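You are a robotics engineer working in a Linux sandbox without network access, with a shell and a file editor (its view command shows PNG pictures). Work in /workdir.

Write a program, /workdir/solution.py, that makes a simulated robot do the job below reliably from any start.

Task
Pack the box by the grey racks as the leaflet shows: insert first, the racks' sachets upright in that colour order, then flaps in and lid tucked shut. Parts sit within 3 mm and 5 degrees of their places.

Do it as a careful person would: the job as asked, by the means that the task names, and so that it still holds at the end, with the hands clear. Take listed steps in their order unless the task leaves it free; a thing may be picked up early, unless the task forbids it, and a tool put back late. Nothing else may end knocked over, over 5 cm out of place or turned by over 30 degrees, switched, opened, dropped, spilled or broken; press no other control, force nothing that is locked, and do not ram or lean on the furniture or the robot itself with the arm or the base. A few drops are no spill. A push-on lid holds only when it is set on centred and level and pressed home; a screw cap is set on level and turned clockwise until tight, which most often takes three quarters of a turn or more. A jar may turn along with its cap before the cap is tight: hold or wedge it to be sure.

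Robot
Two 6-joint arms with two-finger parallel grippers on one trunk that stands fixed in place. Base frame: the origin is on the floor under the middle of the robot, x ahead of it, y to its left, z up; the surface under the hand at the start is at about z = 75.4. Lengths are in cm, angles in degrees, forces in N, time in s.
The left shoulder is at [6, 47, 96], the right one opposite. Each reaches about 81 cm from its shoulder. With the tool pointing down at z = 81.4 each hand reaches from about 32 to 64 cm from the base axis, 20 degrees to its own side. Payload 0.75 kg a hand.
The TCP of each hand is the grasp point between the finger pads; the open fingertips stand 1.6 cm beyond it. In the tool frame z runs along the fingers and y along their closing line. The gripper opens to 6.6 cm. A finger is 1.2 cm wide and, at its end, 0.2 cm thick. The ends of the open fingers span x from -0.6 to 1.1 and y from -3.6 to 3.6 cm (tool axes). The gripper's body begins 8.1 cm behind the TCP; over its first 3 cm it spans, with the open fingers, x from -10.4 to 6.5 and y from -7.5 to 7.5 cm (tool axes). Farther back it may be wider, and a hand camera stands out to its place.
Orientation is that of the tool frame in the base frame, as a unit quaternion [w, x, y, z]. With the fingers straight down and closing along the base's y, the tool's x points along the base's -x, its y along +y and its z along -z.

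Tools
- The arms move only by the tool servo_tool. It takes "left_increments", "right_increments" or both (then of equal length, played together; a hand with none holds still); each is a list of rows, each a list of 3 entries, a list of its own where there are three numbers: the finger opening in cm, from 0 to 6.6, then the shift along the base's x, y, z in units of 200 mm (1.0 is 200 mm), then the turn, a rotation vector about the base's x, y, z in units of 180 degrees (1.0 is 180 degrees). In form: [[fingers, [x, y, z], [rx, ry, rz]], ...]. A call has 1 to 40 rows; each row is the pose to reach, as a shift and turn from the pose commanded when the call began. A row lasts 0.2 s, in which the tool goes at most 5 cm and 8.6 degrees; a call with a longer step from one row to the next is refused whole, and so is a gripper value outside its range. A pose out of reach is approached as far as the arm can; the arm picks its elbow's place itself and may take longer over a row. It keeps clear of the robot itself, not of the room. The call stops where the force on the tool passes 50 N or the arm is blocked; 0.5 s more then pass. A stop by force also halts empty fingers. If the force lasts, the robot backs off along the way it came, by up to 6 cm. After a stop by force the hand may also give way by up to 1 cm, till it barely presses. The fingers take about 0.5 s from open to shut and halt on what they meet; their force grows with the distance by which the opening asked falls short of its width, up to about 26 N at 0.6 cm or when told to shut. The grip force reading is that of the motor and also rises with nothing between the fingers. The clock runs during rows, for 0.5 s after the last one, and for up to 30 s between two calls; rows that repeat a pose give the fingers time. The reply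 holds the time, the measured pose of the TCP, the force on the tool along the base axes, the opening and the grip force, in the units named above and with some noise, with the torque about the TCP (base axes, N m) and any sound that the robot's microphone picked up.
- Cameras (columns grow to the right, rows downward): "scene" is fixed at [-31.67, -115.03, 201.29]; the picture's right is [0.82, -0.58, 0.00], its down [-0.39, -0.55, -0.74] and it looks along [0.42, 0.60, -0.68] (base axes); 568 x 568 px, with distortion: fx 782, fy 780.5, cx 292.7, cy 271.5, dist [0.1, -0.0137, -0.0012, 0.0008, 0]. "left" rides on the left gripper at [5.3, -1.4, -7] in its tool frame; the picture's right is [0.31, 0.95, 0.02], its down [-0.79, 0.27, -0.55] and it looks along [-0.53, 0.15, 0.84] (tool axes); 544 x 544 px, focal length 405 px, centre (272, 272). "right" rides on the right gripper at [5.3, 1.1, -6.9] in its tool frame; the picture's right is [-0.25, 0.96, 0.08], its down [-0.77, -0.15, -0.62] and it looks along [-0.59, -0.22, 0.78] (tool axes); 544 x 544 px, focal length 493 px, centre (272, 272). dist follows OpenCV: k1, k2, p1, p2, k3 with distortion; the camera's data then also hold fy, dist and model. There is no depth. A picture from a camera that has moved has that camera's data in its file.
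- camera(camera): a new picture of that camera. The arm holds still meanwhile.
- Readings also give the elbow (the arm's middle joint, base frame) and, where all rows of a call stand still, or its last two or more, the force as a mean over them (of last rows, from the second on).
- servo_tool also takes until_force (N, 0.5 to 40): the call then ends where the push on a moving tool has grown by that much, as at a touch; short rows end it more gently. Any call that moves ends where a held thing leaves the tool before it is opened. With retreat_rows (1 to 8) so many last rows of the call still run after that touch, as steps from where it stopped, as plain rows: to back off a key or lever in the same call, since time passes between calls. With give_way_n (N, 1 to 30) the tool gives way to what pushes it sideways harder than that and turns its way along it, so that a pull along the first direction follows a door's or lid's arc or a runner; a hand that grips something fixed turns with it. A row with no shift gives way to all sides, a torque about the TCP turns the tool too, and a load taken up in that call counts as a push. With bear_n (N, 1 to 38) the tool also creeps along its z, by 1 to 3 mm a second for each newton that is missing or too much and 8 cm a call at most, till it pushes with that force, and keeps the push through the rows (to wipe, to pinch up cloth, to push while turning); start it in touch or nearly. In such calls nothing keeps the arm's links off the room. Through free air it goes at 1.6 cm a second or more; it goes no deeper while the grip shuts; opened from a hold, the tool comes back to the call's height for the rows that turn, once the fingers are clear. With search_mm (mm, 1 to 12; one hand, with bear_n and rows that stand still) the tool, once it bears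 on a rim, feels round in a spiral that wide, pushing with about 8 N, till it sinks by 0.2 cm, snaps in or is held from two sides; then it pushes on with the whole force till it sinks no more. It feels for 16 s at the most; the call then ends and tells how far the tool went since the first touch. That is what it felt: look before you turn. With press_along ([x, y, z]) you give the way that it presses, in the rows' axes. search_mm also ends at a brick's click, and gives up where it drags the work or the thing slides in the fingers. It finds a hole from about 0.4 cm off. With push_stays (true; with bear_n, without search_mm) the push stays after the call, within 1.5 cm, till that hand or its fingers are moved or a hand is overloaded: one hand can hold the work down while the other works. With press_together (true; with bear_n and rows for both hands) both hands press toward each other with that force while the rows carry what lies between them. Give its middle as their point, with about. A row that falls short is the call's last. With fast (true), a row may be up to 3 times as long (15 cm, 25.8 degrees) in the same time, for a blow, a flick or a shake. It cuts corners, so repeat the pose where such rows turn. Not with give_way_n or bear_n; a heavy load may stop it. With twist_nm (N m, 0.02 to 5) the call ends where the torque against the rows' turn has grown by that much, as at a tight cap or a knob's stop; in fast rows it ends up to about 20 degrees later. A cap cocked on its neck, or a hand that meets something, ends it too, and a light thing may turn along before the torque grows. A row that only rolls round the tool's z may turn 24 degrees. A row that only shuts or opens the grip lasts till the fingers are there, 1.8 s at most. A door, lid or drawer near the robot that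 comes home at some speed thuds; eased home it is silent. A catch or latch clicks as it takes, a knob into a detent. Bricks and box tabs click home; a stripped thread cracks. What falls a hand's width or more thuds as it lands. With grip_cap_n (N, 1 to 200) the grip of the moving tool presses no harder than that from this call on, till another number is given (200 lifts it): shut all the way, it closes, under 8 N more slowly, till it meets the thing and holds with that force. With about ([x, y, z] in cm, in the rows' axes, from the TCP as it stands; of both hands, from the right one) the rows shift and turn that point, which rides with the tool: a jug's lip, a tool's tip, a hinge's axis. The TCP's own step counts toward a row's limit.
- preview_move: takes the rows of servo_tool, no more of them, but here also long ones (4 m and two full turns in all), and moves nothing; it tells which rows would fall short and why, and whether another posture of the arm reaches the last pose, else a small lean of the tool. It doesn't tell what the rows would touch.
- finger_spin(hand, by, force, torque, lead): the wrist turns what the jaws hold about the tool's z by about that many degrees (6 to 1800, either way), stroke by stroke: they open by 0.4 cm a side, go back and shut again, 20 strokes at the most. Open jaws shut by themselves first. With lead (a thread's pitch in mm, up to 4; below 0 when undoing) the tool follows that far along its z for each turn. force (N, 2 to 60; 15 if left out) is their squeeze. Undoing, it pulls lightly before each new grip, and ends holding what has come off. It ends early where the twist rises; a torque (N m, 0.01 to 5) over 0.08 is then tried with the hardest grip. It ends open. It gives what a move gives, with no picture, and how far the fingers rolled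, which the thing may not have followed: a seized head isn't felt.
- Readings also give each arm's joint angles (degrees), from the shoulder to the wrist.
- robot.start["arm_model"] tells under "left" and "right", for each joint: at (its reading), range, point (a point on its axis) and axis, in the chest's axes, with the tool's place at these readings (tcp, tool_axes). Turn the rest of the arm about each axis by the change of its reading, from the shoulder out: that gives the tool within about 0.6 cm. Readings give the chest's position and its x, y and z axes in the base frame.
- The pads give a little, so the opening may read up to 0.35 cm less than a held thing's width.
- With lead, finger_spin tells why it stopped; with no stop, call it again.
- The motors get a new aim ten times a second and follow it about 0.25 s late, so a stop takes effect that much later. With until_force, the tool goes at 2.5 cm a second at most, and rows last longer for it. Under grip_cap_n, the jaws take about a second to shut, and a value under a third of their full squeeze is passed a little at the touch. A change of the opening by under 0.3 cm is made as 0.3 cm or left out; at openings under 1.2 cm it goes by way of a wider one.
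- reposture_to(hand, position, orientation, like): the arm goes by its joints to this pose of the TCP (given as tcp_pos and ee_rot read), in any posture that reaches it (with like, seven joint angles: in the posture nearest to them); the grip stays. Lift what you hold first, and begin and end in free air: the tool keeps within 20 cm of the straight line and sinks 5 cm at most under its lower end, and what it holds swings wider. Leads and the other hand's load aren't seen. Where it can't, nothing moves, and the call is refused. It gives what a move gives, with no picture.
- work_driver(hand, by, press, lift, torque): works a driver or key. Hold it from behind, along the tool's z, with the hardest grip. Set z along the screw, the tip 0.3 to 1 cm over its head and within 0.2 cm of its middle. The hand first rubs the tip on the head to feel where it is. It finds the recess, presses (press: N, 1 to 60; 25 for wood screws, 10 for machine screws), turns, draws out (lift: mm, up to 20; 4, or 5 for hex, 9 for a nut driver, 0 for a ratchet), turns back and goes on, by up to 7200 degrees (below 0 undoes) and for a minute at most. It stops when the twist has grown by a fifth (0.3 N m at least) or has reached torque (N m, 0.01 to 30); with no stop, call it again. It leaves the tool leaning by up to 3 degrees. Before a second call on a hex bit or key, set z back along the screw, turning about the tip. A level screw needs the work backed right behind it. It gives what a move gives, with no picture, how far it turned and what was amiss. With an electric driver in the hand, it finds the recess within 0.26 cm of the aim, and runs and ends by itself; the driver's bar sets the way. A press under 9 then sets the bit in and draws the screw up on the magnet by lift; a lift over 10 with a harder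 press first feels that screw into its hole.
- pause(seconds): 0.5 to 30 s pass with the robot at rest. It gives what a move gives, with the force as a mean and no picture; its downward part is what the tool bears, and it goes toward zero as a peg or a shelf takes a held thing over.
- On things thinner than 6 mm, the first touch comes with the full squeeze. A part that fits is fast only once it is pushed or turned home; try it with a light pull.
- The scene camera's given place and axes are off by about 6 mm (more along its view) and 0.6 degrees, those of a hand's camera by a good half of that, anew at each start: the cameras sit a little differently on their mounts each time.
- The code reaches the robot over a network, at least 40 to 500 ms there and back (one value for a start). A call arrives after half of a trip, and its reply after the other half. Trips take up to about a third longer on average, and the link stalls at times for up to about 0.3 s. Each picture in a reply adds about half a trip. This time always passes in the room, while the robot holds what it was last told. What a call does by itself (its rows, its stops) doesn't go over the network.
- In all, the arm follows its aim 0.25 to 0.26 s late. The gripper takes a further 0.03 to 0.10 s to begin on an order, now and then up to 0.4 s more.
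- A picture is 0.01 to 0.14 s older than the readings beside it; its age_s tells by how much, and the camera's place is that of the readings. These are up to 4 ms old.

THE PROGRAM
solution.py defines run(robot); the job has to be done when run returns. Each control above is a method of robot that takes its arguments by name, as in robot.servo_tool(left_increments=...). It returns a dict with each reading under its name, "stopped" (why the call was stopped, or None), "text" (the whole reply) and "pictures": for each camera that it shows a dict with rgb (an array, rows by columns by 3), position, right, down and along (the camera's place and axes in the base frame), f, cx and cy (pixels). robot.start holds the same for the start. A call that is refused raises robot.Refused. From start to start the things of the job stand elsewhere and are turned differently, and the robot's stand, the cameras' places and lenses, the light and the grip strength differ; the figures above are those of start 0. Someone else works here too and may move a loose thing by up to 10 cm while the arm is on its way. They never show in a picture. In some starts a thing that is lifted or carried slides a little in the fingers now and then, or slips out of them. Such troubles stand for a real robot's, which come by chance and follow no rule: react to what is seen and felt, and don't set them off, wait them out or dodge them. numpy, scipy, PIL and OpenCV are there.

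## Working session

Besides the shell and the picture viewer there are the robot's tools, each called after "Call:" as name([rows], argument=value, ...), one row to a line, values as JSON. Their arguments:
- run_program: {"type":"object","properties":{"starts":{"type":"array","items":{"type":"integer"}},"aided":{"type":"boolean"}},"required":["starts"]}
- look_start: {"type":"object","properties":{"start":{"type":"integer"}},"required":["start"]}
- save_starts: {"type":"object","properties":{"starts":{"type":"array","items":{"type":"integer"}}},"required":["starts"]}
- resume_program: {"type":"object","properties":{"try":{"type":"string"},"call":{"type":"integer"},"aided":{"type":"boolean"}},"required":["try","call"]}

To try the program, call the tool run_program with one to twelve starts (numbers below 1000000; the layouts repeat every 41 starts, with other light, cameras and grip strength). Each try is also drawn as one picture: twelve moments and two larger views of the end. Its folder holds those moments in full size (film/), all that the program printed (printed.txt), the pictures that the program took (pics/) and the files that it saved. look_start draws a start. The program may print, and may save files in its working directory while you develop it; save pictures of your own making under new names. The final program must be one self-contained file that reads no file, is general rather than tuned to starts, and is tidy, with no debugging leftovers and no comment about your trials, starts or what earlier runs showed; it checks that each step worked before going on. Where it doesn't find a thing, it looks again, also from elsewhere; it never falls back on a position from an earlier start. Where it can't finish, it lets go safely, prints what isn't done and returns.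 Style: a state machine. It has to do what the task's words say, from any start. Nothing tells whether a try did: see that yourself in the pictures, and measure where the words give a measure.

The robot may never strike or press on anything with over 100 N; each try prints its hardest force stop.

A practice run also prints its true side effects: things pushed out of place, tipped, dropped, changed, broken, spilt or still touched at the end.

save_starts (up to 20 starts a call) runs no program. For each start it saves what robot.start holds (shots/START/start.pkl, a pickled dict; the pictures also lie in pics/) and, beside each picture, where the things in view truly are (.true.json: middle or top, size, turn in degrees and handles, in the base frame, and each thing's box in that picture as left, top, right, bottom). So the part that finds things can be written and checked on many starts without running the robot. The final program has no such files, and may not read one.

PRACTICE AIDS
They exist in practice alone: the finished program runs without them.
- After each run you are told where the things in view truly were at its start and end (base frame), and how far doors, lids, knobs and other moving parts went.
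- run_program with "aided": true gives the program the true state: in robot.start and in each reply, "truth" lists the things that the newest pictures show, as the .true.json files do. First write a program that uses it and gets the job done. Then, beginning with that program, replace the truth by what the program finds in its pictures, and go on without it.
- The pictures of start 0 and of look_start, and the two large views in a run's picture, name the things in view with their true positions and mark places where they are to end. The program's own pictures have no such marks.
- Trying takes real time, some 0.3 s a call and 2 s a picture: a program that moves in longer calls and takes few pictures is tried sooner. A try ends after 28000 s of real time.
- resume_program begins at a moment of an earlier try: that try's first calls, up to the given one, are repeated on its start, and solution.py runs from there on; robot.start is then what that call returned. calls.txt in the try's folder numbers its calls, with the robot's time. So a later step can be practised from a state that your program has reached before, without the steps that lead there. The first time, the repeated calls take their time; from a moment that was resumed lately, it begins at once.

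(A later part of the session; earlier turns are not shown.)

```bash
cd /workdir; cat $(ls -d runs/*/ | tail -1)notes.txt
```

```text
[4 5s] go left [0.06 0.01 0.73] [-0.67  0.06  0.06] [60.89 30.89 63.57 -4.61 83.48 58.2 ]
[5 5s]   measure box left 0.87 367 [ 0.46 -0.13  0.17  0.85 -0.53 -4.24] -> [40.35  0.39 -5.26] z 75.32 k 1.001
[6 7s] go left [ 0.22 -0.32  0.4 ] [ 0.02 -0.26  0.48] [ 60.22  38.89  65.44 -13.7   67.76  56.59]
[7 7s]   measure box left 0.85 174 [-0.07  0.16  0.24  0.23 -0.08  0.04] -> [40.13  0.52 -4.15] z 75.79 k 0.977
[8 11s] go left [-0.16  0.23 -0.89] [ 0.78 -2.58 -0.22] [ 34.71   2.23 113.01  17.4   51.99 -50.41]
[9 11s]   measure box left 0.88 456 [-0.05 -0.12  0.11 -0.39 -0.06  0.07] -> [40.16  0.56 -3.87] z 75.72 k 0.976
[10 14s] go right [-0.09  0.22  1.08] [ 1.02 -0.13  0.06] [62.17 35.86 54.68 -4.9  88.4  66.1 ]
[11 14s]   measure box right 0.84 415 [ 0.53 -1.04  0.18 -1.88  0.24  0.41] -> [40.52  0.8  -3.54] z 75.85 k 0.976
[12 16s] go right [ 0.2  -0.26  0.12] [ 0.07 -0.04 -0.74] [ 61.31  45.29  51.8  -14.39  78.5   66.31]
[13 16s]   measure box right 0.87 273 [-0.09  0.09  0.04  0.06 -0.01  0.11] -> [40.63  0.88 -3.3 ] z 75.92 k 0.975
[14 20s] go right [ 0.13 -0.08 -1.16] [-1.02 -2.29  0.46] [ 40.48  -0.05 115.37  13.8   50.2  -33.7 ]
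[15 20s]   measure box right 0.88 452 [-0.15 -0.08 -0.23 -0.09  0.26  0.3 ] -> [40.76  0.97 -3.09] z 75.76 k 0.976
[16 22s] go left [ 0.   -0.2   0.25] [-0.49  0.43 -0.01] [ 46.49  22.26 105.62   4.81  27.6  -15.19]
[19 26s] settle 3 [-0.02  0.03  0.01] [-0.08 -0.14  0.19]
[20 27s] go left [ 0.1  -0.24  0.06] [-0.28  0.25  0.01] [ 49.33  24.85 100.47   2.51  29.97 -10.4 ]
[21 27s] flap up [('left dust flap', 95.9), ('lid', 115.0), ('tuck flap', 62.0)] [([40.3, 0.2, 79.0], -93.0, 0)]
[23 29s] TEXT ['heard: thud']
[23 29s] go left [-0.18  0.04 -0.04] [ 0.1   0.44 -0.16] [50.71 28.32 97.21  1.4  29.31 -8.  ]
[24 29s] flap down [('left dust flap', -0.0), ('lid', 115.0), ('right dust flap', 118.0), ('tuck flap', 62.0)] [([40.3, -0.2, 79.0], -93.0, 0)]
[25 29s]   measure box right 0.86 399 [ 0.15 -0.89 -0.02 -0.01  0.18  1.02] -> [40.89  0.11 -2.02] z 75.76 k 0.976
[26 32s] go left [-0.27  0.18  0.41] [-0.19  0.36  0.84] [51.52 25.14 92.07  0.21 37.88 -6.2 ]
[27 32s] flap free [('left dust flap', 43.2), ('lid', 115.0), ('tuck flap', 62.0), ('right dust flap', 118.0)] [([40.3, -0.2, 79.0], -93.0, 0)]
[28 34s] go left [ 0.33  0.28 -0.6 ] [ 0.96 -1.11 -0.65] [ 36.42   0.94 115.32  16.91  49.21 -49.8 ]
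[29 34s] later [('right dust flap', 118.0), ('left dust flap', 43.2)] [([40.3, -0.2, 79.0], -93.0, 0)]
[30 34s]   measure box left 0.85 398 [ 0.03 -0.07  0.02 -0.14  0.17 -0.11] -> [40.97  0.05 -2.19] z 75.75 k 0.976
[31 37s] go right [0.16 0.17 0.43] [ 1.04 -0.1  -0.24] [ 48.74  23.04 104.48  -2.32  30.29   1.89]
[34 40s] settle 3 [-0.28  0.1  -0.13] [-0.3   0.45  0.14]
[35 42s] go right [-0.03  0.18  0.14] [0.55 0.01 0.28] [50.99 26.13 98.32 -4.   33.    5.91]
[36 42s] flap up [('right dust flap', 92.4), ('lid', 115.0), ('left dust flap', 43.2)] [([40.4, 0.2, 79.0], -93.0, 0)]
[38 44s] go right [-0.1  -0.01 -0.07] [-0.06  0.   -0.03] [52.07 29.34 95.19 -4.   32.48  6.8 ]
[39 44s] flap down [('right dust flap', 30.3), ('lid', 115.0), ('left dust flap', 43.2)] [([40.5, 1.0, 79.0], -94.0, 0)]
[40 44s]   measure box left 0.83 399 [ 0.06  1.18  0.01 -0.05  0.04 -1.55] -> [41.08  1.21 -3.74] z 75.75 k 0.976
[41 47s] go right [-0.04 -0.11  0.33] [ 0.16 -0.05 -0.08] [53.48 26.47 89.59 -5.4  41.31 10.19]
[42 47s] flap free [('right dust flap', 59.7), ('lid', 115.0), ('tuck flap', 62.0), ('left dust flap', 43.2)] [([40.5, 1.0, 79.0], -94.0, 0)]
[43 49s] go right [ 0.21 -0.5  -0.77] [-1.38 -0.76  0.46] [ 41.66  -0.3  116.68  12.99  47.69 -32.6 ]
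[44 49s] later [('left dust flap', 43.2), ('right dust flap', 59.7)] [([40.5, 1.0, 79.0], -94.0, 0)]
[45 49s]   measure box right 0.82 397 [-0.04  0.06 -0.03  0.05  0.12  0.36] -> [41.09  1.28 -3.35] z 75.74 k 0.976
[47 60s] 10s [('left dust flap', 43.2), ('right dust flap', 59.7)] [([40.5, 1.0, 79.0], -94.0, 0)]
[47 60s] real 76.55 cpu 0.83
```

```bash
cd /workdir && ls -la . src dev runs && cat src/10_geom.py src/20_shapes.py
```

```text
.:
total 68
drwxr-xr-x  9 agent agent  4096 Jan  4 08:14 .
drwxr-xr-x 22 root  root   4096 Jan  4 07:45 ..
drwxr-xr-x  2 agent agent  4096 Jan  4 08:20 dev
drwxr-xr-x  2 agent agent  4096 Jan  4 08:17 out
drwxr-xr-x  2 agent agent  4096 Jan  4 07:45 pics
drwxr-xr-x 12 agent agent  4096 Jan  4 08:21 runs
drwxr-xr-x 42 agent agent  4096 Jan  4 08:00 shots
-rw-r--r--  1 agent agent 31119 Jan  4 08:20 solution.py
drwxr-xr-x  2 agent agent  4096 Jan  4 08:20 src
drwxr-xr-x  3 agent agent  4096 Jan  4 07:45 start0

dev:
total 68
drwxr-xr-x 2 agent agent 4096 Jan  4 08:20 .
drwxr-xr-x 9 agent agent 4096 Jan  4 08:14 ..
-rw-r--r-- 1 agent agent 4938 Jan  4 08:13 an1.py
-rw-r--r-- 1 agent agent 4835 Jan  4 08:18 an2.py
-rw-r--r-- 1 agent agent 3335 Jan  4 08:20 boxfit.py
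-rw-r--r-- 1 agent agent  569 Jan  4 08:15 fing.py
-rw-r--r-- 1 agent agent 1527 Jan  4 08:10 kin0.py
-rw-r--r-- 1 agent agent  772 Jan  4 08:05 mont.py
-rw-r--r-- 1 agent agent 1390 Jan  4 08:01 ov.py
-rw-r--r-- 1 agent agent 2298 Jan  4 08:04 probe_lib.py
-rw-r--r-- 1 agent agent 2078 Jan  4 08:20 rec.py
-rw-r--r-- 1 agent agent  575 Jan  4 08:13 truth.py
-rw-r--r-- 1 agent agent 5928 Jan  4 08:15 vis0.py
-rw-r--r-- 1 agent agent 1913 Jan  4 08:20 x1.py

runs:
total 48
drwxr-xr-x 12 agent agent 4096 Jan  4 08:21 .
drwxr-xr-x  9 agent agent 4096 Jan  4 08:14 ..
drwxr-xr-x  3 agent agent 4096 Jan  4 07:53 002_start1
drwxr-xr-x  4 agent agent 4096 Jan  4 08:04 004_start1
drwxr-xr-x  4 agent agent 4096 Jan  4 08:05 005_start1
drwxr-xr-x  4 agent agent 4096 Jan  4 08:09 006_start0
drwxr-xr-x  4 agent agent 4096 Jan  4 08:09 006_start25
drwxr-xr-x  4 agent agent 4096 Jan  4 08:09 006_start8
drwxr-xr-x  4 agent agent 4096 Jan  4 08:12 007_start16
drwxr-xr-x  4 agent agent 4096 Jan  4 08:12 007_start21
drwxr-xr-x  4 agent agent 4096 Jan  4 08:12 007_start36
drwxr-xr-x  4 agent agent 4096 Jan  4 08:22 008_start25

src:
total 44
drwxr-xr-x 2 agent agent  4096 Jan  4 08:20 .
drwxr-xr-x 9 agent agent  4096 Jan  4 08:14 ..
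-rw-r--r-- 1 agent agent  2090 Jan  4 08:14 10_geom.py
-rw-r--r-- 1 agent agent  5592 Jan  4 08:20 20_shapes.py
-rw-r--r-- 1 agent agent  5882 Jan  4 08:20 30_vision.py
-rw-r--r-- 1 agent agent 13564 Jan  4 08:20 40_arms.py
import itertools
from dataclasses import dataclass

import cv2
import numpy as np
from scipy.optimize import linear_sum_assignment
from scipy.spatial.transform import Rotation

HANDS = ("left", "right")
SIDE = {"left": 1, "right": -1}
OTHER = {"left": "right", "right": "left"}


# ---------------------------------------------------------------- geometry
# A pose is a 4 x 4 matrix. Lengths are in cm and angles in degrees.

def pose(turn=(0, 0, 0), at=(0, 0, 0)):
    """The pose with this rotation vector and this origin."""
    T = np.eye(4)
    T[:3, :3] = cv2.Rodrigues(np.radians(np.asarray(turn, float)))[0]
    T[:3, 3] = at
    return T


def shift(x=0.0, y=0.0, z=0.0):
    return pose(at=(x, y, z))


def rot_x(angle):
    return pose((angle, 0, 0))


def rot_y(angle):
    return pose((0, angle, 0))


def rot_z(angle):
    return pose((0, 0, angle))


def inv(T):
    return np.linalg.inv(T)


def apply(T, points):
    return np.asarray(points, float) @ T[:3, :3].T + T[:3, 3]


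def turn_of(T):
    return Rotation.from_matrix(T[:3, :3]).as_rotvec(degrees=True)


def yaw_of(T):
    """The heading of a pose, taken from its y axis so that pitch doesn't matter."""
    return np.degrees(np.arctan2(-T[0, 1], T[1, 1]))


def wrap(angle, period=360):
    return (angle + period / 2) % period - period / 2


def norm(v):
    return np.linalg.norm(v, axis=-1)


def unit(v):
    return v / (norm(v)[..., None] + 1e-12)


def moved(T, by=(0, 0, 0), turn=(0, 0, 0)):
    """T shifted along the base axes and turned about its own origin."""
    out = pose(turn) @ T
    out[:3, 3] = T[:3, 3] + by
    return out


def gap(A, B):
    """The shift and the turn (base axes) that lead from A to B."""
    return B[:3, 3] - A[:3, 3], turn_of(B @ inv(A))


def pointing(yaw=0.0, pitch=0.0):
    """Fingers down, swung forward by pitch and then turned to the left by yaw."""
    return rot_z(yaw) @ rot_y(180 - pitch)


def read_pose(reply, hand):
    w, x, y, z = reply[hand + "_ee_rot"]
    return pose(Rotation.from_quat([x, y, z, w]).as_rotvec(degrees=True), reply[hand + "_tcp_pos"])


# ---------------------------------------------------------------- the things' shapes
# Sizes are nominal: the common scale of box, insert, racks and sachets is measured.
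# Box axes: origin in the middle of its foot, x toward the lid's hinge, y to the left.

BOX_X, BOX_Y, BOX_Z = 5.2, 6.98, 6.6
LID_HINGE = np.array([5.21, 0.0, 6.75])
LID_LENGTH, TUCK_LENGTH, FLAP_LENGTH = 10.17, 1.93, 2.5
LID_OPEN, TUCK_OPEN, FLAP_OPEN = 115.0, 37.0, 118.0
RIB_PITCH, RIB_X, RIB_TOP = 1.268, 2.2, 2.7
INSERT_X, INSERT_Y = 4.88, 6.69
SACHET_X, SACHET_HEIGHT = 4.62, 5.9
RACK_X, RACK_Y, RACK_FLOOR, RACK_PITCH = 3.86, 7.72, 0.82, 3.09


class Shape:
    """Straight edges to look for, and the parallelograms that may hide them."""

    def __init__(self, edges, faces=(), step=0.4):
        edges = np.asarray(edges, float)
        span = edges[:, 1] - edges[:, 0]
        counts = np.maximum(1, np.rint(norm(span) / step)).astype(int)
        self.edge = np.repeat(np.arange(len(edges)), counts)
        part = np.concatenate([(np.arange(n) + 0.5) / n for n in counts])
        self.points = edges[self.edge, 0] + part[:, None] * span[self.edge]
        self.along = unit(span)[self.edge]
        faces = np.asarray(faces, float).reshape(-1, 3, 3)
        u, v = faces[:, 1] - faces[:, 0], faces[:, 2] - faces[:, 0]
        self.corners = faces[:, 0]
        self.to_face = np.linalg.inv(np.stack([u, v, unit(np.cross(u, v))], 2))

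    def hides(self, points, eye):
        a = np.einsum("fij,nfj->nfi", self.to_face, points[:, None] - self.corners)
        b = np.einsum("fij,fj->fi", self.to_face, eye - self.corners)
        beyond = (a[..., 2] * b[:, 2] < 0) & (np.abs(a[..., 2]) > 0.07)
        hit = a[..., :2] + a[..., 2:] / (a[..., 2:] - b[:, 2:] + 1e-12) * (b[:, :2] - a[..., :2])
        return (beyond & ((hit > 0) & (hit < 1)).all(-1)).any(1)


def both_sides(items):
    items = np.asarray(items, float)
    return list(items) + list(items * [1, -1, 1])


def lid_pose(angle):
    """Axes of the lid in the box: origin on the hinge, the lid lying along -x."""
    return pose((0, angle, 0), LID_HINGE)


def tuck_pose(angle, bend):
    """Axes of the tuck flap in the box: origin on its crease, the flap lying along -x."""
    return lid_pose(angle) @ pose((0, -bend, 0), (-LID_LENGTH, 0, 0))


def flap_parts(side, angle):
    y = side * (BOX_Y - FLAP_LENGTH * np.cos(np.radians(angle)))
    z = BOX_Z + FLAP_LENGTH * np.sin(np.radians(angle))
    a, b, c, d = [-4.32, side * BOX_Y, 6.55], [-3.85, y, z], [4.52, y, z], [4.92, side * BOX_Y, 6.55]
    return [[a, b], [b, c], [c, d]], [[a, d, [a[0], y, z]]]


def lid_parts(angle, bend):
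    hinge = LID_HINGE + [0, 6.88, 0]
    crease, tip, far = apply(tuck_pose(angle, bend), [[0, 6.9, 0], [-TUCK_LENGTH, 5.8, 0], [-TUCK_LENGTH, 6.9, 0]])
    flip = np.array([1, -1, 1])
    return (both_sides([[hinge, crease]]) + [[crease, crease * flip], [tip, tip * flip]],
            [[hinge, hinge * flip, crease], [crease, crease * flip, far]])


def box_shape(empty=False, lid=(LID_OPEN, TUCK_OPEN), flaps=(FLAP_OPEN, FLAP_OPEN)):
    """The box; a lid or flaps given as None are left out."""
    x, y, z = BOX_X, BOX_Y, BOX_Z
    edges = [[[-5.12, -y, z], [-5.12, y, z]], [[x, -y, 6.7], [x, y, 6.7]], [[-x, -y, 0], [-x, y, 0]]]
    edges += both_sides([[[-x, y, 6.55], [x, y, 6.55]], [[-x, y, 0], [-5.12, y, z]], [[x, y, 0], [x, y, z]],
                         [[-x, y + 0.08, 0.05], [x, y + 0.08, 0.05]]])
    faces = [[[s * x, -y, 0], [s * x, y, 0], [s * x, -y, z]] for s in (1, -1)]
    faces += both_sides([[[-x, y, 0], [x, y, 0], [-x, y, z]]])
    if empty:
        edges += [[[x, -y, 0.1], [x, y, 0.1]]] + both_sides([[[-x, y - 0.08, 0.15], [x, y - 0.08, 0.15]]])
    parts = [flap_parts(side, angle) for side, angle in zip((1, -1), flaps or ())]
    for more_edges, more_faces in parts + ([lid_parts(*lid)] if lid else []):
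        edges += more_edges
        faces += more_faces
    return Shape(edges, faces)


def insert_shape():
    edges, faces = [], []
    for y, s in itertools.product(RIB_PITCH * np.arange(-5, 6), (1, -1)):
        top, flank, x = y + s * 0.11, y + s * 0.275, RIB_X
        edges += [[[-x, top, RIB_TOP], [x, top, RIB_TOP]], [[-x, flank, 2.39], [x, flank, 2.39]]]
        edges += [[[end, flank, 0.3], [end, flank, 2.39]] for end in (x, -x)]
        faces += [[[-x - 0.02, flank, 0], [x + 0.02, flank, 0], [-x - 0.02, flank, 2.39]],
                  [[-x, flank, 2.39], [x, flank, 2.39], [-x, top, RIB_TOP]]]
    for x in (INSERT_X, -INSERT_X):
        edges += [[[x, -INSERT_Y, 0.05], [x, INSERT_Y, 0.05]]]
        edges += both_sides([[[x, INSERT_Y, 0.05], [np.sign(x) * RIB_X, INSERT_Y, 0.05]]])
    return Shape(edges, faces, 0.5)


def finger_shape(opening):
    """The fingers' outline in tool axes, running so that the finger is always on the same side."""
    edges = np.array([[[1.203, 1.189, -0.6], [0.757, 0.231, 1.6]],
                      [[0.757, 0, 1.6], [-0.211, 0, 1.6]],
                      [[-0.211, 0, 1.6], [-1.502, 0.357, -2.0]]]) + [0, opening / 2, 0]
    return Shape(list(edges) + list(edges[:, ::-1] * [1, -1, 1]), step=0.15)


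# Two convex pieces of a finger, from its gripping face outward (tool axes).
FINGER_PIECES = (
    [[0.76, 0, 1.6], [0.76, 0.23, 1.6], [-0.21, 0, 1.6], [1.85, 0.1, -3.7], [1.85, 2.55, -3.7], [-2.1, 0.5, -3.7]],
    [[1.9, 0.2, -3.4], [1.9, 3.2, -3.4], [-2.1, 0.5, -3.7], [2.4, 0.4, -6.5], [2.4, 3.6, -6.5], [-3.3, 0.85, -7.0]],
)

EMPTY_BOX = box_shape(empty=True)
OPEN_BOX = box_shape()
BOX_BODY = box_shape(lid=None, flaps=None)
INSERT = insert_shape()
```

```bash
cd /workdir && cat src/30_vision.py
```

```text
# ---------------------------------------------------------------- pictures

class Picture:
    """A hand camera's picture, with the joint readings at which it was taken."""

    def __init__(self, raw, hand, joints):
        self.hand, self.joints = hand, joints
        self.rgb = cv2.GaussianBlur(np.asarray(raw["rgb"], np.float32), (0, 0), 0.8)
        self.log = np.log(self.rgb + 60)
        self.focal = raw["f"]
        self.centre = np.array([raw["cx"], raw["cy"]]) - 0.5
        self.free = np.ones(self.rgb.shape[:2], np.uint8)

    def project(self, points):
        """Pixels of points that are given in the camera's axes."""
        return self.centre + self.focal * points[..., :2] / np.maximum(points[..., 2:], 0.3)

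    def cover(self, points, margin=6):
        """Ignore what lies behind the convex body with these corners."""
        hull = cv2.convexHull(np.rint(self.project(points)).astype(np.int32))
        cv2.fillConvexPoly(self.free, hull, 0)
        cv2.polylines(self.free, [hull], True, 0, 2 * margin)

    def at(self, image, uv):
        rows, columns = self.free.shape
        return image[np.rint(uv[..., 1]).astype(int).clip(0, rows - 1),
                     np.rint(uv[..., 0]).astype(int).clip(0, columns - 1)]

    def shows(self, uv):
        within = (uv > 3).all(-1) & (uv < np.array(self.free.shape[::-1]) - 4).all(-1)
        return within & (self.at(self.free, uv) > 0)

    def outline(self, shape, T):
        """Which of a shape's edge points are in view, their pixels and their normals."""
        points = apply(T, shape.points)
        uv = self.project(points)
        seen = self.shows(uv) & (points[:, 2] > 1)
        seen[seen] = ~shape.hides(shape.points[seen], inv(T)[:3, 3])
        tangent = unit(self.project(apply(T, (shape.points + 0.01 * shape.along)[seen])) - uv[seen])
        return seen, uv[seen], tangent[:, ::-1] * [1, -1]

    def edges_near(self, uv, normal, reach, length, darker=False):
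        """Offsets and weights of the edges that cross each normal within reach."""
        steps = np.arange(-reach - 2.0, reach + 3)
        line = uv[:, None] + normal[:, None] * steps[:, None]
        profile = 0
        for aside in np.linspace(-length, length, 5):
            grid = (line + aside * (normal[:, ::-1] * [-1, 1])[:, None]).astype(np.float32)
            profile = profile + cv2.remap(self.log, grid, None, cv2.INTER_LINEAR, borderMode=cv2.BORDER_REPLICATE) / 5
        change = profile[:, 2:] - profile[:, :-2]
        strength = norm(change) / np.sqrt(3)
        if darker:
            strength *= change.sum(-1) < 0
        before, here, after = strength[:, :-2], strength[:, 1:-1], strength[:, 2:]
        peak = (here > before) & (here >= after) & self.shows(line[:, 2:-2])
        offset = steps[2:-2] + peak * 0.5 * (before - after) / np.minimum(before - 2 * here + after, -1e-6)
        return offset, peak * here ** 3 / (here ** 3 + 0.025 ** 3) * (1 + 4 * np.minimum(here, 0.25))


@dataclass
class Fit:
    pose: np.ndarray      # of the shape, in the camera's axes
    change: np.ndarray    # shift and turn from the expected pose, in the shape's axes
    cov: np.ndarray
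    support: float        # the share of the visible outline that lies on edges
    count: int            # the number of visible outline points


def nudged(T, change):
    return T @ pose(change[3:], change[:3])


def difference(A, B):
    """The change that nudges A into B."""
    step = inv(A) @ B
    return np.r_[step[:3, 3], turn_of(step)]


def fit_shape(picture, shape, expected, cov, widths=(8, 5, 3, 2, 1.2), start=None, darker=False):
    """Pull a shape's outline onto the picture's edges, narrowing the catch width (pixels) in steps."""
    change = np.zeros(6) if start is None else difference(expected, start)
    prior = np.linalg.inv(cov)
    for width in widths:
        seen, uv, normal = picture.outline(shape, nudged(expected, change))
        if len(uv) < 12:
            return Fit(expected, np.zeros(6), cov, 0.0, len(uv))
        offset, weight = picture.edges_near(uv, normal, int(3 * width + 2), min(3 + width, 8), darker)
        slopes = [picture.project(apply(nudged(expected, change + d), shape.points[seen])) - uv
                  for d in 1e-3 * np.eye(6)]
        J = (np.array(slopes) * normal).sum(-1).T / 1e-3
        step = np.zeros(6)
        for _ in range(8):
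            pull = weight * np.exp(-0.5 * ((offset - (J @ step)[:, None]) / width) ** 2)
            total = pull.sum(1) + 1e-9
            trust = total / (total + 0.15)
            weighted = J.T * trust / (2 * width) ** 2
            info = weighted @ J + prior
            step = np.linalg.solve(info, weighted @ ((pull * offset).sum(1) / total) - prior @ change)
        change = change + step
    return Fit(nudged(expected, change), change, np.linalg.inv(info), trust.mean(), len(uv))


def spread(*sigmas):
    return np.diag(np.square(np.array(sigmas, float)))


def camera_on_hand(picture, given, opening):
    """The camera's true pose in tool axes, from where the fingers show in its picture, or None."""
    shape = finger_shape(opening)
    seen, _, normal = picture.outline(shape, inv(given))
    offsets = np.array(list(itertools.product(np.arange(-1.35, 1.4, 0.15), repeat=3)))
    uv = picture.project(apply(inv(given), shape.points[seen] + offsets[:, None]))
    grey = picture.log.mean(2)
    contrast = picture.at(grey, uv - 5 * normal) - picture.at(grey, uv + 5 * normal)
    start = inv(given) @ shift(*offsets[contrast.clip(-0.3, 0.3).mean(1).argmax()])
    about_camera = np.array([difference(inv(given), inv(moved(given, d[:3], d[3:]))) for d in 0.01 * np.eye(6)]).T
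    cov = about_camera @ spread(30, 30, 38, 22, 22, 22) @ about_camera.T
    fit = fit_shape(picture, shape, inv(given), cov, (5, 3, 2, 1, 1), start, darker=True)
    return inv(fit.pose) if fit.support > 0.7 else None
```

```bash
cd /workdir && cat src/40_arms.py dev/rec.py dev/x1.py
```

```text
# ---------------------------------------------------------------- the robot

class Trouble(Exception):
    """A step did not work."""


class Arm:
    """One arm's kinematics, its readings and the play that friction gives its joints."""

    JOINTS = [0, 1, 3, 4, 5, 6]

    def __init__(self, start, hand):
        model = start["arm_model"][hand]
        chest = pose(Rotation.from_matrix(np.transpose(start["chest axes"])).as_rotvec(degrees=True),
                     start["chest position"])
        self.hand = hand
        self.home = np.array(model["at"])[self.JOINTS]
        self.range = np.array(model["range"])[self.JOINTS]
        self.points = apply(chest, model["point"])[self.JOINTS]
        self.axes = unit(np.array(model["axis"])[self.JOINTS] @ chest[:3, :3].T)
        self.tool = chest @ pose(Rotation.from_matrix(np.transpose(model["tool_axes"])).as_rotvec(degrees=True),
                                 model["tcp"])
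        self.shoulder, elbow, wrist = self.points[[1, 2, 4]]
        self.span = norm(elbow - self.shoulder) + norm(wrist - elbow)
        self.wrist = apply(inv(self.tool), wrist)
        self.lead = np.zeros(6)
        self.opening = float(np.clip(start[hand + "_gripper_width"], 0, 6.6))
        self.mount = None
        self.read(start)

    def read(self, reply):
        """Take the joint angles from a reply, sharpened by the finer reading of the tool's pose."""
        joints = np.array(reply[self.hand + "_joint angles"])[self.JOINTS]
        T, J = self.forward(joints, slopes=True)
        weights = np.array([50, 50, 50, 8, 8, 8])
        A = np.vstack([J * weights[:, None], 20 * np.eye(6)])
        b = np.r_[np.concatenate(gap(T, read_pose(reply, self.hand))) * weights, np.zeros(6)]
        self.joints = joints + np.linalg.lstsq(A, b, rcond=None)[0]
        self.width = reply[self.hand + "_gripper_width"]
        self.reading = read_pose(reply, self.hand)

    def forward(self, joints, slopes=False):
        T, axes, points = np.eye(4), [], []
        for axis, point, angle in zip(self.axes, self.points, joints - self.home):
            axes.append(T[:3, :3] @ axis)
            points.append(apply(T, point))
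            link = pose(axis * angle)
            link[:3, 3] = point - link[:3, :3] @ point
            T = T @ link
        T = T @ self.tool
        if not slopes:
            return T
        return T, np.hstack([np.radians(np.cross(axes, T[:3, 3] - points)), axes]).T

    def inverse(self, goal, joints):
        """The joint angles near the given ones that reach the goal, or None."""
        weights = np.array([1, 1, 1, 0.3, 0.3, 0.3])
        for _ in range(40):
            T, J = self.forward(joints, slopes=True)
            error, J = np.concatenate(gap(T, goal)) * weights, J * weights[:, None]
            if norm(error) < 0.003:
                return joints
            step = np.linalg.solve(J.T @ J + 1e-5 * np.eye(6), J.T @ error)
            joints = np.clip(joints + step * min(1, 15 / np.abs(step).max()), self.range[:, 0] + 3, self.range[:, 1] - 3)
        return None

    def slack_in_reach(self, T):
        """How much farther the wrist could be from the shoulder."""
        return self.span - norm(apply(T, self.wrist) - self.shoulder)

    def play(self, T):
        """How far each joint's aim must lead before it moves; the shoulder's grows with its load."""
        out = norm((apply(T, self.wrist) - self.shoulder)[:2])
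        return np.array([0.07, max(0.4, 0.0235 * out), 0.42, 0.3, 0.22, 0.05])

    def aims(self, path):
        """Aims that lead each joint through the path of joint angles in spite of its play."""
        at, lead, aims = self.joints, self.lead, []
        for joints in path:
            step = joints - at
            goes = (np.abs(step) > 0.08) | (step * lead > 1e-4)
            lead = np.where(goes, np.sign(step) * self.play(self.forward(joints)), lead)
            if not aims and np.abs(lead - self.lead).max() > 0.5:
                aims.append(at + lead)
            at = np.where(goes, joints, at)
            aims.append(at + lead)
        return aims, lead


class World:
    """A Kalman filter over the arms' errors, the table's height, the scale and the things' places."""

    WOBBLE = np.array([0.07, 0.07, 0.05, 0.2, 0.2, 0.2])
    THINGS = ("box", "insert", "left rack", "right rack")

    def __init__(self, arms):
        self.arms = arms
        priors = {"table": ([75.2], [1.0]), "scale": ([1.0], [0.025])}
        for hand in HANDS:
            priors[hand, "joints"] = np.zeros(6), [0.6, 1.0, 1.2, 1.5, 2.5, 3.5]
            priors[hand, "base"] = np.zeros(3), [0.3, 0.3, 0.3]
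            priors[hand, "wobble"] = np.zeros(6), self.WOBBLE
        for name in self.THINGS:
            priors[name] = np.zeros(3), [1, 1, 1]
        ends = np.cumsum([len(mean) for mean, _ in priors.values()])
        self.part = {key: slice(end - len(priors[key][0]), end) for key, end in zip(priors, ends)}
        self.x = np.concatenate([mean for mean, _ in priors.values()])
        self.P = spread(*np.concatenate([sigma for _, sigma in priors.values()]))

    @property
    def scale(self):
        return self.x[self.part["scale"]][0]

    @property
    def table(self):
        return self.x[self.part["table"]][0]

    def thing(self, name, x=None):
        x = self.x if x is None else x
        px, py, yaw = x[self.part[name]]
        return pose((0, 0, yaw), (px, py, x[self.part["table"]][0]))

    def hand(self, hand, joints=None, x=None):
        """The true pose of a hand's tool."""
        x, arm = self.x if x is None else x, self.arms[hand]
        T = arm.forward((arm.joints if joints is None else joints) + x[self.part[hand, "joints"]])
        wobble = x[self.part[hand, "wobble"]]
        return moved(T, x[self.part[hand, "base"]] + wobble[:3], wobble[3:])

    def joints_for(self, hand, T, near):
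        """The joint readings at which a hand is truly at T, or None."""
        offsets, base, wobble = (self.x[self.part[hand, key]] for key in ("joints", "base", "wobble"))
        joints = self.arms[hand].inverse(moved(T, -base - wobble[:3], -wobble[3:]), near + offsets)
        return None if joints is None else joints - offsets

    def camera(self, picture, x=None):
        return self.hand(picture.hand, picture.joints, x) @ self.arms[picture.hand].mount

    def view(self, picture, T, x=None):
        """The pose T in a picture's camera axes, in nominal lengths."""
        x = self.x if x is None else x
        seen = inv(self.camera(picture, x)) @ T
        seen[:3, 3] /= x[self.part["scale"]][0]
        return seen

    def unview(self, picture, seen):
        T = seen.copy()
        T[:3, 3] *= self.scale
        return self.camera(picture) @ T

    def fade(self, key, keep, sigmas):
        part = self.part[key]
        self.P[part, :] *= keep
        self.P[:, part] *= keep
        self.P[part, part] += spread(*sigmas)

    def hand_went(self, hand, distance):
        keep = np.exp(-distance / 25)
        self.x[self.part[hand, "wobble"]] *= keep
        self.fade((hand, "wobble"), keep, self.WOBBLE * np.sqrt(1 - keep ** 2))

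    def put(self, name, T, doubt):
        """Take a thing to be about at T, whatever was known of it."""
        self.x[self.part[name]] = T[0, 3], T[1, 3], yaw_of(T)
        self.fade(name, 0, (doubt, doubt, 5 * doubt))

    def loosen(self, name, doubt):
        self.fade(name, 1, (doubt, doubt, 5 * doubt))

    def expect(self, name, picture):
        """A thing's expected pose in a picture, its slopes by the state and its covariance."""
        expected = self.view(picture, self.thing(name))
        A = np.zeros((6, len(self.x)))
        for key in ("table", "scale", name, *((picture.hand, k) for k in ("joints", "base", "wobble"))):
            for i in range(len(self.x))[self.part[key]]:
                x = self.x.copy()
                x[i] += 1e-3
                A[:, i] = difference(expected, self.view(picture, self.thing(name, x), x)) / 1e-3
        return expected, A, A @ self.P @ A.T + spread(0.03, 0.03, 0.04, 0.2, 0.2, 0.1)

    def measure(self, name, picture, shape, least=0.6, widths=(8, 5, 3, 2, 1.2), start=None):
        """Fit a thing in a picture and learn from it if the fit is good. Gives the fit, or None."""
        expected, A, cov = self.expect(name, picture)
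        fit = fit_shape(picture, shape, expected, cov, widths, start)
        if fit.support < least or fit.change @ np.linalg.solve(cov, fit.change) > 60:
            return None
        gain = self.P @ A.T @ np.linalg.inv(cov)
        self.x += gain @ fit.change
        self.P -= gain @ (cov - fit.cov) @ gain.T
        self.P = (self.P + self.P.T) / 2
        return fit


class Rig:
    """Moves the hands to true poses and takes their pictures."""

    def __init__(self, robot):
        self.robot = robot
        self.arms = {hand: Arm(robot.start, hand) for hand in HANDS}
        self.world = World(self.arms)

    def look(self, hand):
        arm = self.arms[hand]
        raw = self.robot.camera(camera=hand)["pictures"][hand]
        picture = Picture(raw, hand, arm.joints)
        if arm.mount is None:
            axes = Rotation.from_matrix(np.column_stack([raw["right"], raw["down"], raw["along"]]))
            given = inv(arm.reading) @ pose(axes.as_rotvec(degrees=True), raw["position"])
            arm.mount = camera_on_hand(picture, given, arm.width)
            if arm.mount is None:
                raise Trouble(f"the {hand} camera doesn't show its fingers")
        for piece in FINGER_PIECES:
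            for corners in both_sides([np.add(piece, [0, arm.width / 2, 0])]):
                picture.cover(apply(inv(arm.mount), corners))
        return picture

    def path(self, hand, poses, speed):
        """Joint angles, one set a row, along straight lines through the poses; None if out of reach."""
        here, joints, path = self.world.hand(hand), self.arms[hand].joints, []
        for goal in poses:
            by, turn = gap(here, goal)
            rows = int(np.ceil(max(norm(by) / (0.2 * speed), norm(turn) / min(7.0, 0.6 * speed + 1), 1e-6)))
            for part in np.arange(1, rows + 1) / rows:
                joints = self.world.joints_for(hand, moved(here, part * by, part * turn), joints)
                if joints is None:
                    return None
                path.append(joints)
            here = goal
        return path

    def go(self, hand, *poses, **how):
        return self.go_both({hand: poses}, **how)

    def go_both(self, routes, speed=16.0, opening=None, rest=1, touching=False, **options):
        """Take each hand through its poses. Gives the reason if the robot stopped early."""
        aimed, leads, before = {}, {}, {}
        for hand, poses in routes.items():
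            arm, path = self.arms[hand], self.path(hand, poses, speed)
            if path is None:
                raise Trouble(f"a place is out of the {hand} hand's reach")
            aims, leads[hand] = arm.aims(path)
            aimed[hand] = self.within_row_limits(arm, [arm.joints + arm.lead] + aims)
            before[hand] = arm.joints
            arm.opening = arm.opening if opening is None else float(opening)
        length = max(len(aims) for aims in aimed.values()) + rest
        stopped = None
        for first in range(0, length - 1, 40):
            rows = {}
            for hand, aims in aimed.items():
                arm = self.arms[hand]
                base, *goals = [arm.forward(aims[min(i, len(aims) - 1)]) for i in range(first, min(first + 41, length))]
                rows[hand + "_increments"] = [[arm.opening, (by / 20).tolist(), (turn / 180).tolist()]
                                              for by, turn in (gap(base, goal) for goal in goals)]
            reply = self.robot.servo_tool(**rows, **options)
            for arm in self.arms.values():
                arm.read(reply)
            stopped = reply["stopped"]
            if stopped:
                break
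        for hand, aims in aimed.items():
            arm = self.arms[hand]
            behind, play = aims[-1] - arm.joints, arm.play(arm.reading)
            went = np.abs(arm.joints - before[hand])
            if stopped:
                arm.lead = np.zeros(6)
            elif touching:
                arm.lead = behind
            else:
                slid = (went > 0.15) & (behind * leads[hand] > 0) | (np.ptp(aims, axis=0) > 2 * play + 1)
                arm.lead = np.where(slid, leads[hand], behind).clip(-play, play)
            self.world.hand_went(hand, went.max())
        return stopped

    @staticmethod
    def within_row_limits(arm, aims):
        out = aims[:1]
        for a, b in zip(aims, aims[1:]):
            by, turn = gap(arm.forward(a), arm.forward(b))
            out += list(np.linspace(a, b, int(max(norm(by) / 4.6, norm(turn) / 8.0)) + 2)[1:])
        return out

    def settle(self, hand, goal, within=0.08, height=0.15):
        """Correct a hand until it stands at the goal. Gives what is left of the way."""
        for tries_left in (3, 2, 1, 0):
            by, turn = gap(self.world.hand(hand), goal)
            if not tries_left or norm(by[:2]) < within and abs(by[2]) < height and norm(turn) < 10 * within:
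                return by
            self.go(hand, goal, speed=5, rest=0)

    def grip(self, hand, opening, **options):
        """Work the fingers with the arm at rest. Gives the opening that they reach."""
        self.go(hand, opening=opening, rest=3, touching=True, **options)
        return self.arms[hand].width



# ---- development recorder
import pickle as _pickle, traceback as _tb, time as _time
class _Rec:
    def __init__(s, robot):
        s._r = robot; s.start = robot.start; s.Refused = robot.Refused; s.log = [('start', {}, robot.start)]; s.lines = []; s.t = 0
    def __getattr__(s, name):
        def call(**kw):
            try: r = getattr(s._r, name)(**kw)
            except s.Refused as e:
                s.log.append((name, kw, {'refused': str(e)})); note('REFUSED', e); raise
            s.log.append((name, kw, r)); s.t = r.get('time_s', s.t)
            if r.get('stopped'): note('STOPPED', r['stopped'])
            odd = [l for l in r.get('text', '').split('\n') if not l.startswith(('left_', 'right_', 'time_s', 'chest', 'taken', 'left joints', 'right joints', 'truth'))]
            if odd: note('TEXT', odd)
            return r
        return call
_REC = None
def note(*a):
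    with np.printoptions(precision=2, suppress=True, linewidth=200):
        _REC.lines.append('[%d %.0fs] ' % (len(_REC.log) - 1, _REC.t) + ' '.join('%.2f' % x if isinstance(x, float) else str(x) for x in a))
def true_things(name, r=None):
    r = r or next(r for _, _, r in _REC.log[::-1] if r.get('truth'))
    return [t for t in r.get('truth', []) if t['name'].endswith(name)]
_measure = World.measure
def _m(self, name, picture, *a, **k):
    f = _measure(self, name, picture, *a, **k)
    note('  measure', name, picture.hand, *((float(f.support), f.count, f.change) if f else ('FAIL',)), '->', self.x[self.part[name]], 'z', float(self.table), 'k %.3f' % self.scale)
    return f
World.measure = _m
_run = run
def run(robot):
    global _REC
    _REC = _Rec(robot); t0 = _time.time(); c0 = _time.process_time()
    try: _run(_REC)
    except BaseException:
        note(_tb.format_exc()); print(_tb.format_exc()[-300:])
    finally:
        note('real', _time.time() - t0, 'cpu', _time.process_time() - c0)
        if not getattr(robot, 'replay', False) is True:
            _pickle.dump(_REC.log, open('log.pkl', 'wb')); open('notes.txt', 'w').write('\n'.join(_REC.lines) + '\n')
def run(robot):
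    rig=Rig(robot);W=rig.world
    b=true_things('variety box')[0]
    W.put('box',pose((0,0,b['yaw']+90),b['centre']),1)
    def go(h,*P,**k):
        r=rig.go(h,*P,**k); note('go',h,*gap(W.hand(h),P[-1]),rig.arms[h].joints); return r
    def settle(h,P):
        n=len(_REC.log);rig.settle(h,P); note('settle',len(_REC.log)-n,*gap(W.hand(h),P))
    def ang(tag):
        r=robot.camera(camera='scene')
        note(tag,[(t['name'][12:],t['now']) for t in r['truth'] if 'now' in t],[(t['centre'],t['yaw'],t['tilt']) for t in true_things('variety box',r)])
    B=lambda:W.thing('box')
    def tip(x,y,z,R): return B()@shift(*(W.scale*np.array([x,y,z])))@R@shift(-0.27,0,-1.6)
    home={h:shift(27,SIDE[h]*20,106)@pointing(0,-8) for h in HANDS}
    rig.go_both({h:[home[h]] for h in HANDS})
    for h in HANDS: rig.look(h)
    watch={h:B()@shift(-6,SIDE[h]*20,18)@pointing(-SIDE[h]*70,20) for h in HANDS}
    for h in HANDS:
        go(h,B()@shift(-8,SIDE[h]*2,22)@pointing(0,5)); W.measure('box',rig.look(h),EMPTY_BOX,widths=(20,14,8,5,3,2,1.2))
        go(h,B()@shift(-3,0,14)@pointing(0,15)); W.measure('box',rig.look(h),EMPTY_BOX)
        go(h,B()@shift(-6,SIDE[h]*8,20)@pointing(0,15),watch[h]); W.measure('box',rig.look(h),EMPTY_BOX)
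    for h in HANDS:
        s=SIDE[h];R=pointing(-s*50,25)
        go(h,tip(-1.5,s*10,12,R),tip(-1.5,s*10,7.9,R),opening=0); settle(h,tip(-1.5,s*10,7.9,R))
        go(h,tip(-1.5,s*7,8.0,R),speed=4); ang('flap up'); rig.look(OTHER[h])
        go(h,tip(-1.5,s*6,7.6,R),tip(-1.5,s*5.4,6.7,R),speed=4); ang('flap down'); W.loosen('box',.5);W.measure('box',rig.look(OTHER[h]),box_shape(True,flaps=None),widths=(20,14,8,5,3,2,1.2))
        go(h,tip(-1.5,s*5.4,12,R),speed=6); ang('flap free')
        go(h,watch[h],opening=6.6); ang('later')
        W.loosen('box',.5);W.measure('box',rig.look(h),box_shape(True,flaps=None))
    robot.pause(seconds=10);ang('10s')
```

```bash
cd /workdir && ls runs/008_start25 runs/008_start25/* | head -60 && cat runs/008_start25/calls.txt | cut -c1-100 | tail -12 && tail -8 runs/008_start25/notes.txt | cut -c1-300 && cat dev/truth.py dev/mont.py
```

```text
runs/008_start25/calls.txt
runs/008_start25/film.png
runs/008_start25/log.pkl
runs/008_start25/notes.txt
runs/008_start25/printed.txt
runs/008_start25/solution.py

runs/008_start25:
calls.txt
film
film.png
log.pkl
notes.txt
pics
printed.txt
solution.py

runs/008_start25/film:
00_0s.png
01_5s.png
02_20s.png
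03_25s.png
04_30s.png
05_32s.png
06_40s.png
07_42s.png
08_47s.png
09_49s.png
10_60s.png
11_61s.png

runs/008_start25/pics:
000_left.json
000_left.png
000_right.json
000_right.png
000_scene.json
000_scene.png
002_left.json
002_left.png
003_right.json
003_right.png
006_left.json
006_left.png
008_left.json
008_left.png
011_left.json
011_left.png
013_right.json
013_right.png
015_right.json
015_right.png
018_right.json
018_right.png
025_scene.json
025_scene.png
026_right.json
026_right.png
028_scene.json
028_scene.png
36 42.2 s camera
37 42.4 s camera
38 44.3 s servo_tool
39 44.5 s camera
40 44.7 s camera
41 46.8 s servo_tool
42 46.9 s camera
43 49.3 s servo_tool
44 49.4 s camera
45 49.6 s camera
46 60.3 s pause
47 60.5 s camera
[40 44s]   measure box left 0.83 399 [ 0.06  1.18  0.01 -0.05  0.04 -1.55] -> [41.08  1.21 -3.74] z 75.75 k 0.976
[41 47s] go right [-0.04 -0.11  0.33] [ 0.16 -0.05 -0.08] [53.48 26.47 89.59 -5.4  41.31 10.19]
[42 47s] flap free [('right dust flap', 59.7), ('lid', 115.0), ('tuck flap', 62.0), ('left dust flap', 43.2)] [([40.5, 1.0, 79.0], -94.0, 0)]
[43 49s] go right [ 0.21 -0.5  -0.77] [-1.38 -0.76  0.46] [ 41.66  -0.3  116.68  12.99  47.69 -32.6 ]
[44 49s] later [('left dust flap', 43.2), ('right dust flap', 59.7)] [([40.5, 1.0, 79.0], -94.0, 0)]
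[45 49s]   measure box right 0.82 397 [-0.04  0.06 -0.03  0.05  0.12  0.36] -> [41.09  1.28 -3.35] z 75.74 k 0.976
[47 60s] 10s [('left dust flap', 43.2), ('right dust flap', 59.7)] [([40.5, 1.0, 79.0], -94.0, 0)]
[47 60s] real 76.55 cpu 0.83
import json,numpy as np
def truth(s):
    T={};sach=[];racks=[]
    for c in ['scene','left','right']:
        for t in json.load(open(f'/workdir/shots/{s}/pics/000_{c}.true.json'))['things']:
            L=racks if 'rack' in t['name'] else sach if 'sachet' in t['name'] else None
            if L is not None:
                if not any(t['centre']==u['centre'] for u in L): L.append(t)
            else: T[t['name'].replace('variety ','').replace('box ','').replace('slotted ','')]=t
    T['sachets']=sorted(sach,key=lambda t:-t['centre'][1]);T['racks']=racks
    return T
import sys,glob,cv2,numpy as np
def mont(files,out,cols=3,size=None):
    ims=[]
    for f in files:
        im=cv2.imread(f) if isinstance(f,str) else f
        if size: im=cv2.resize(im,(size,size),interpolation=cv2.INTER_AREA if size<im.shape[0] else cv2.INTER_CUBIC)
        if isinstance(f,str): cv2.putText(im,f.split('/')[-1][:-4],(5,20),0,0.6,(0,255,255),2)
        ims.append(im)
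    h=max(i.shape[0] for i in ims);w=max(i.shape[1] for i in ims)
    ims=[cv2.copyMakeBorder(i,0,h-i.shape[0],0,w-i.shape[1],0) for i in ims]
    while len(ims)%cols: ims.append(ims[0]*0)
    cv2.imwrite(out,np.vstack([np.hstack(ims[r:r+cols]) for r in range(0,len(ims),cols)]))
if __name__=='__main__':
    mont(sys.argv[3:],'/workdir/out/m.png',int(sys.argv[1]),int(sys.argv[2]))
```

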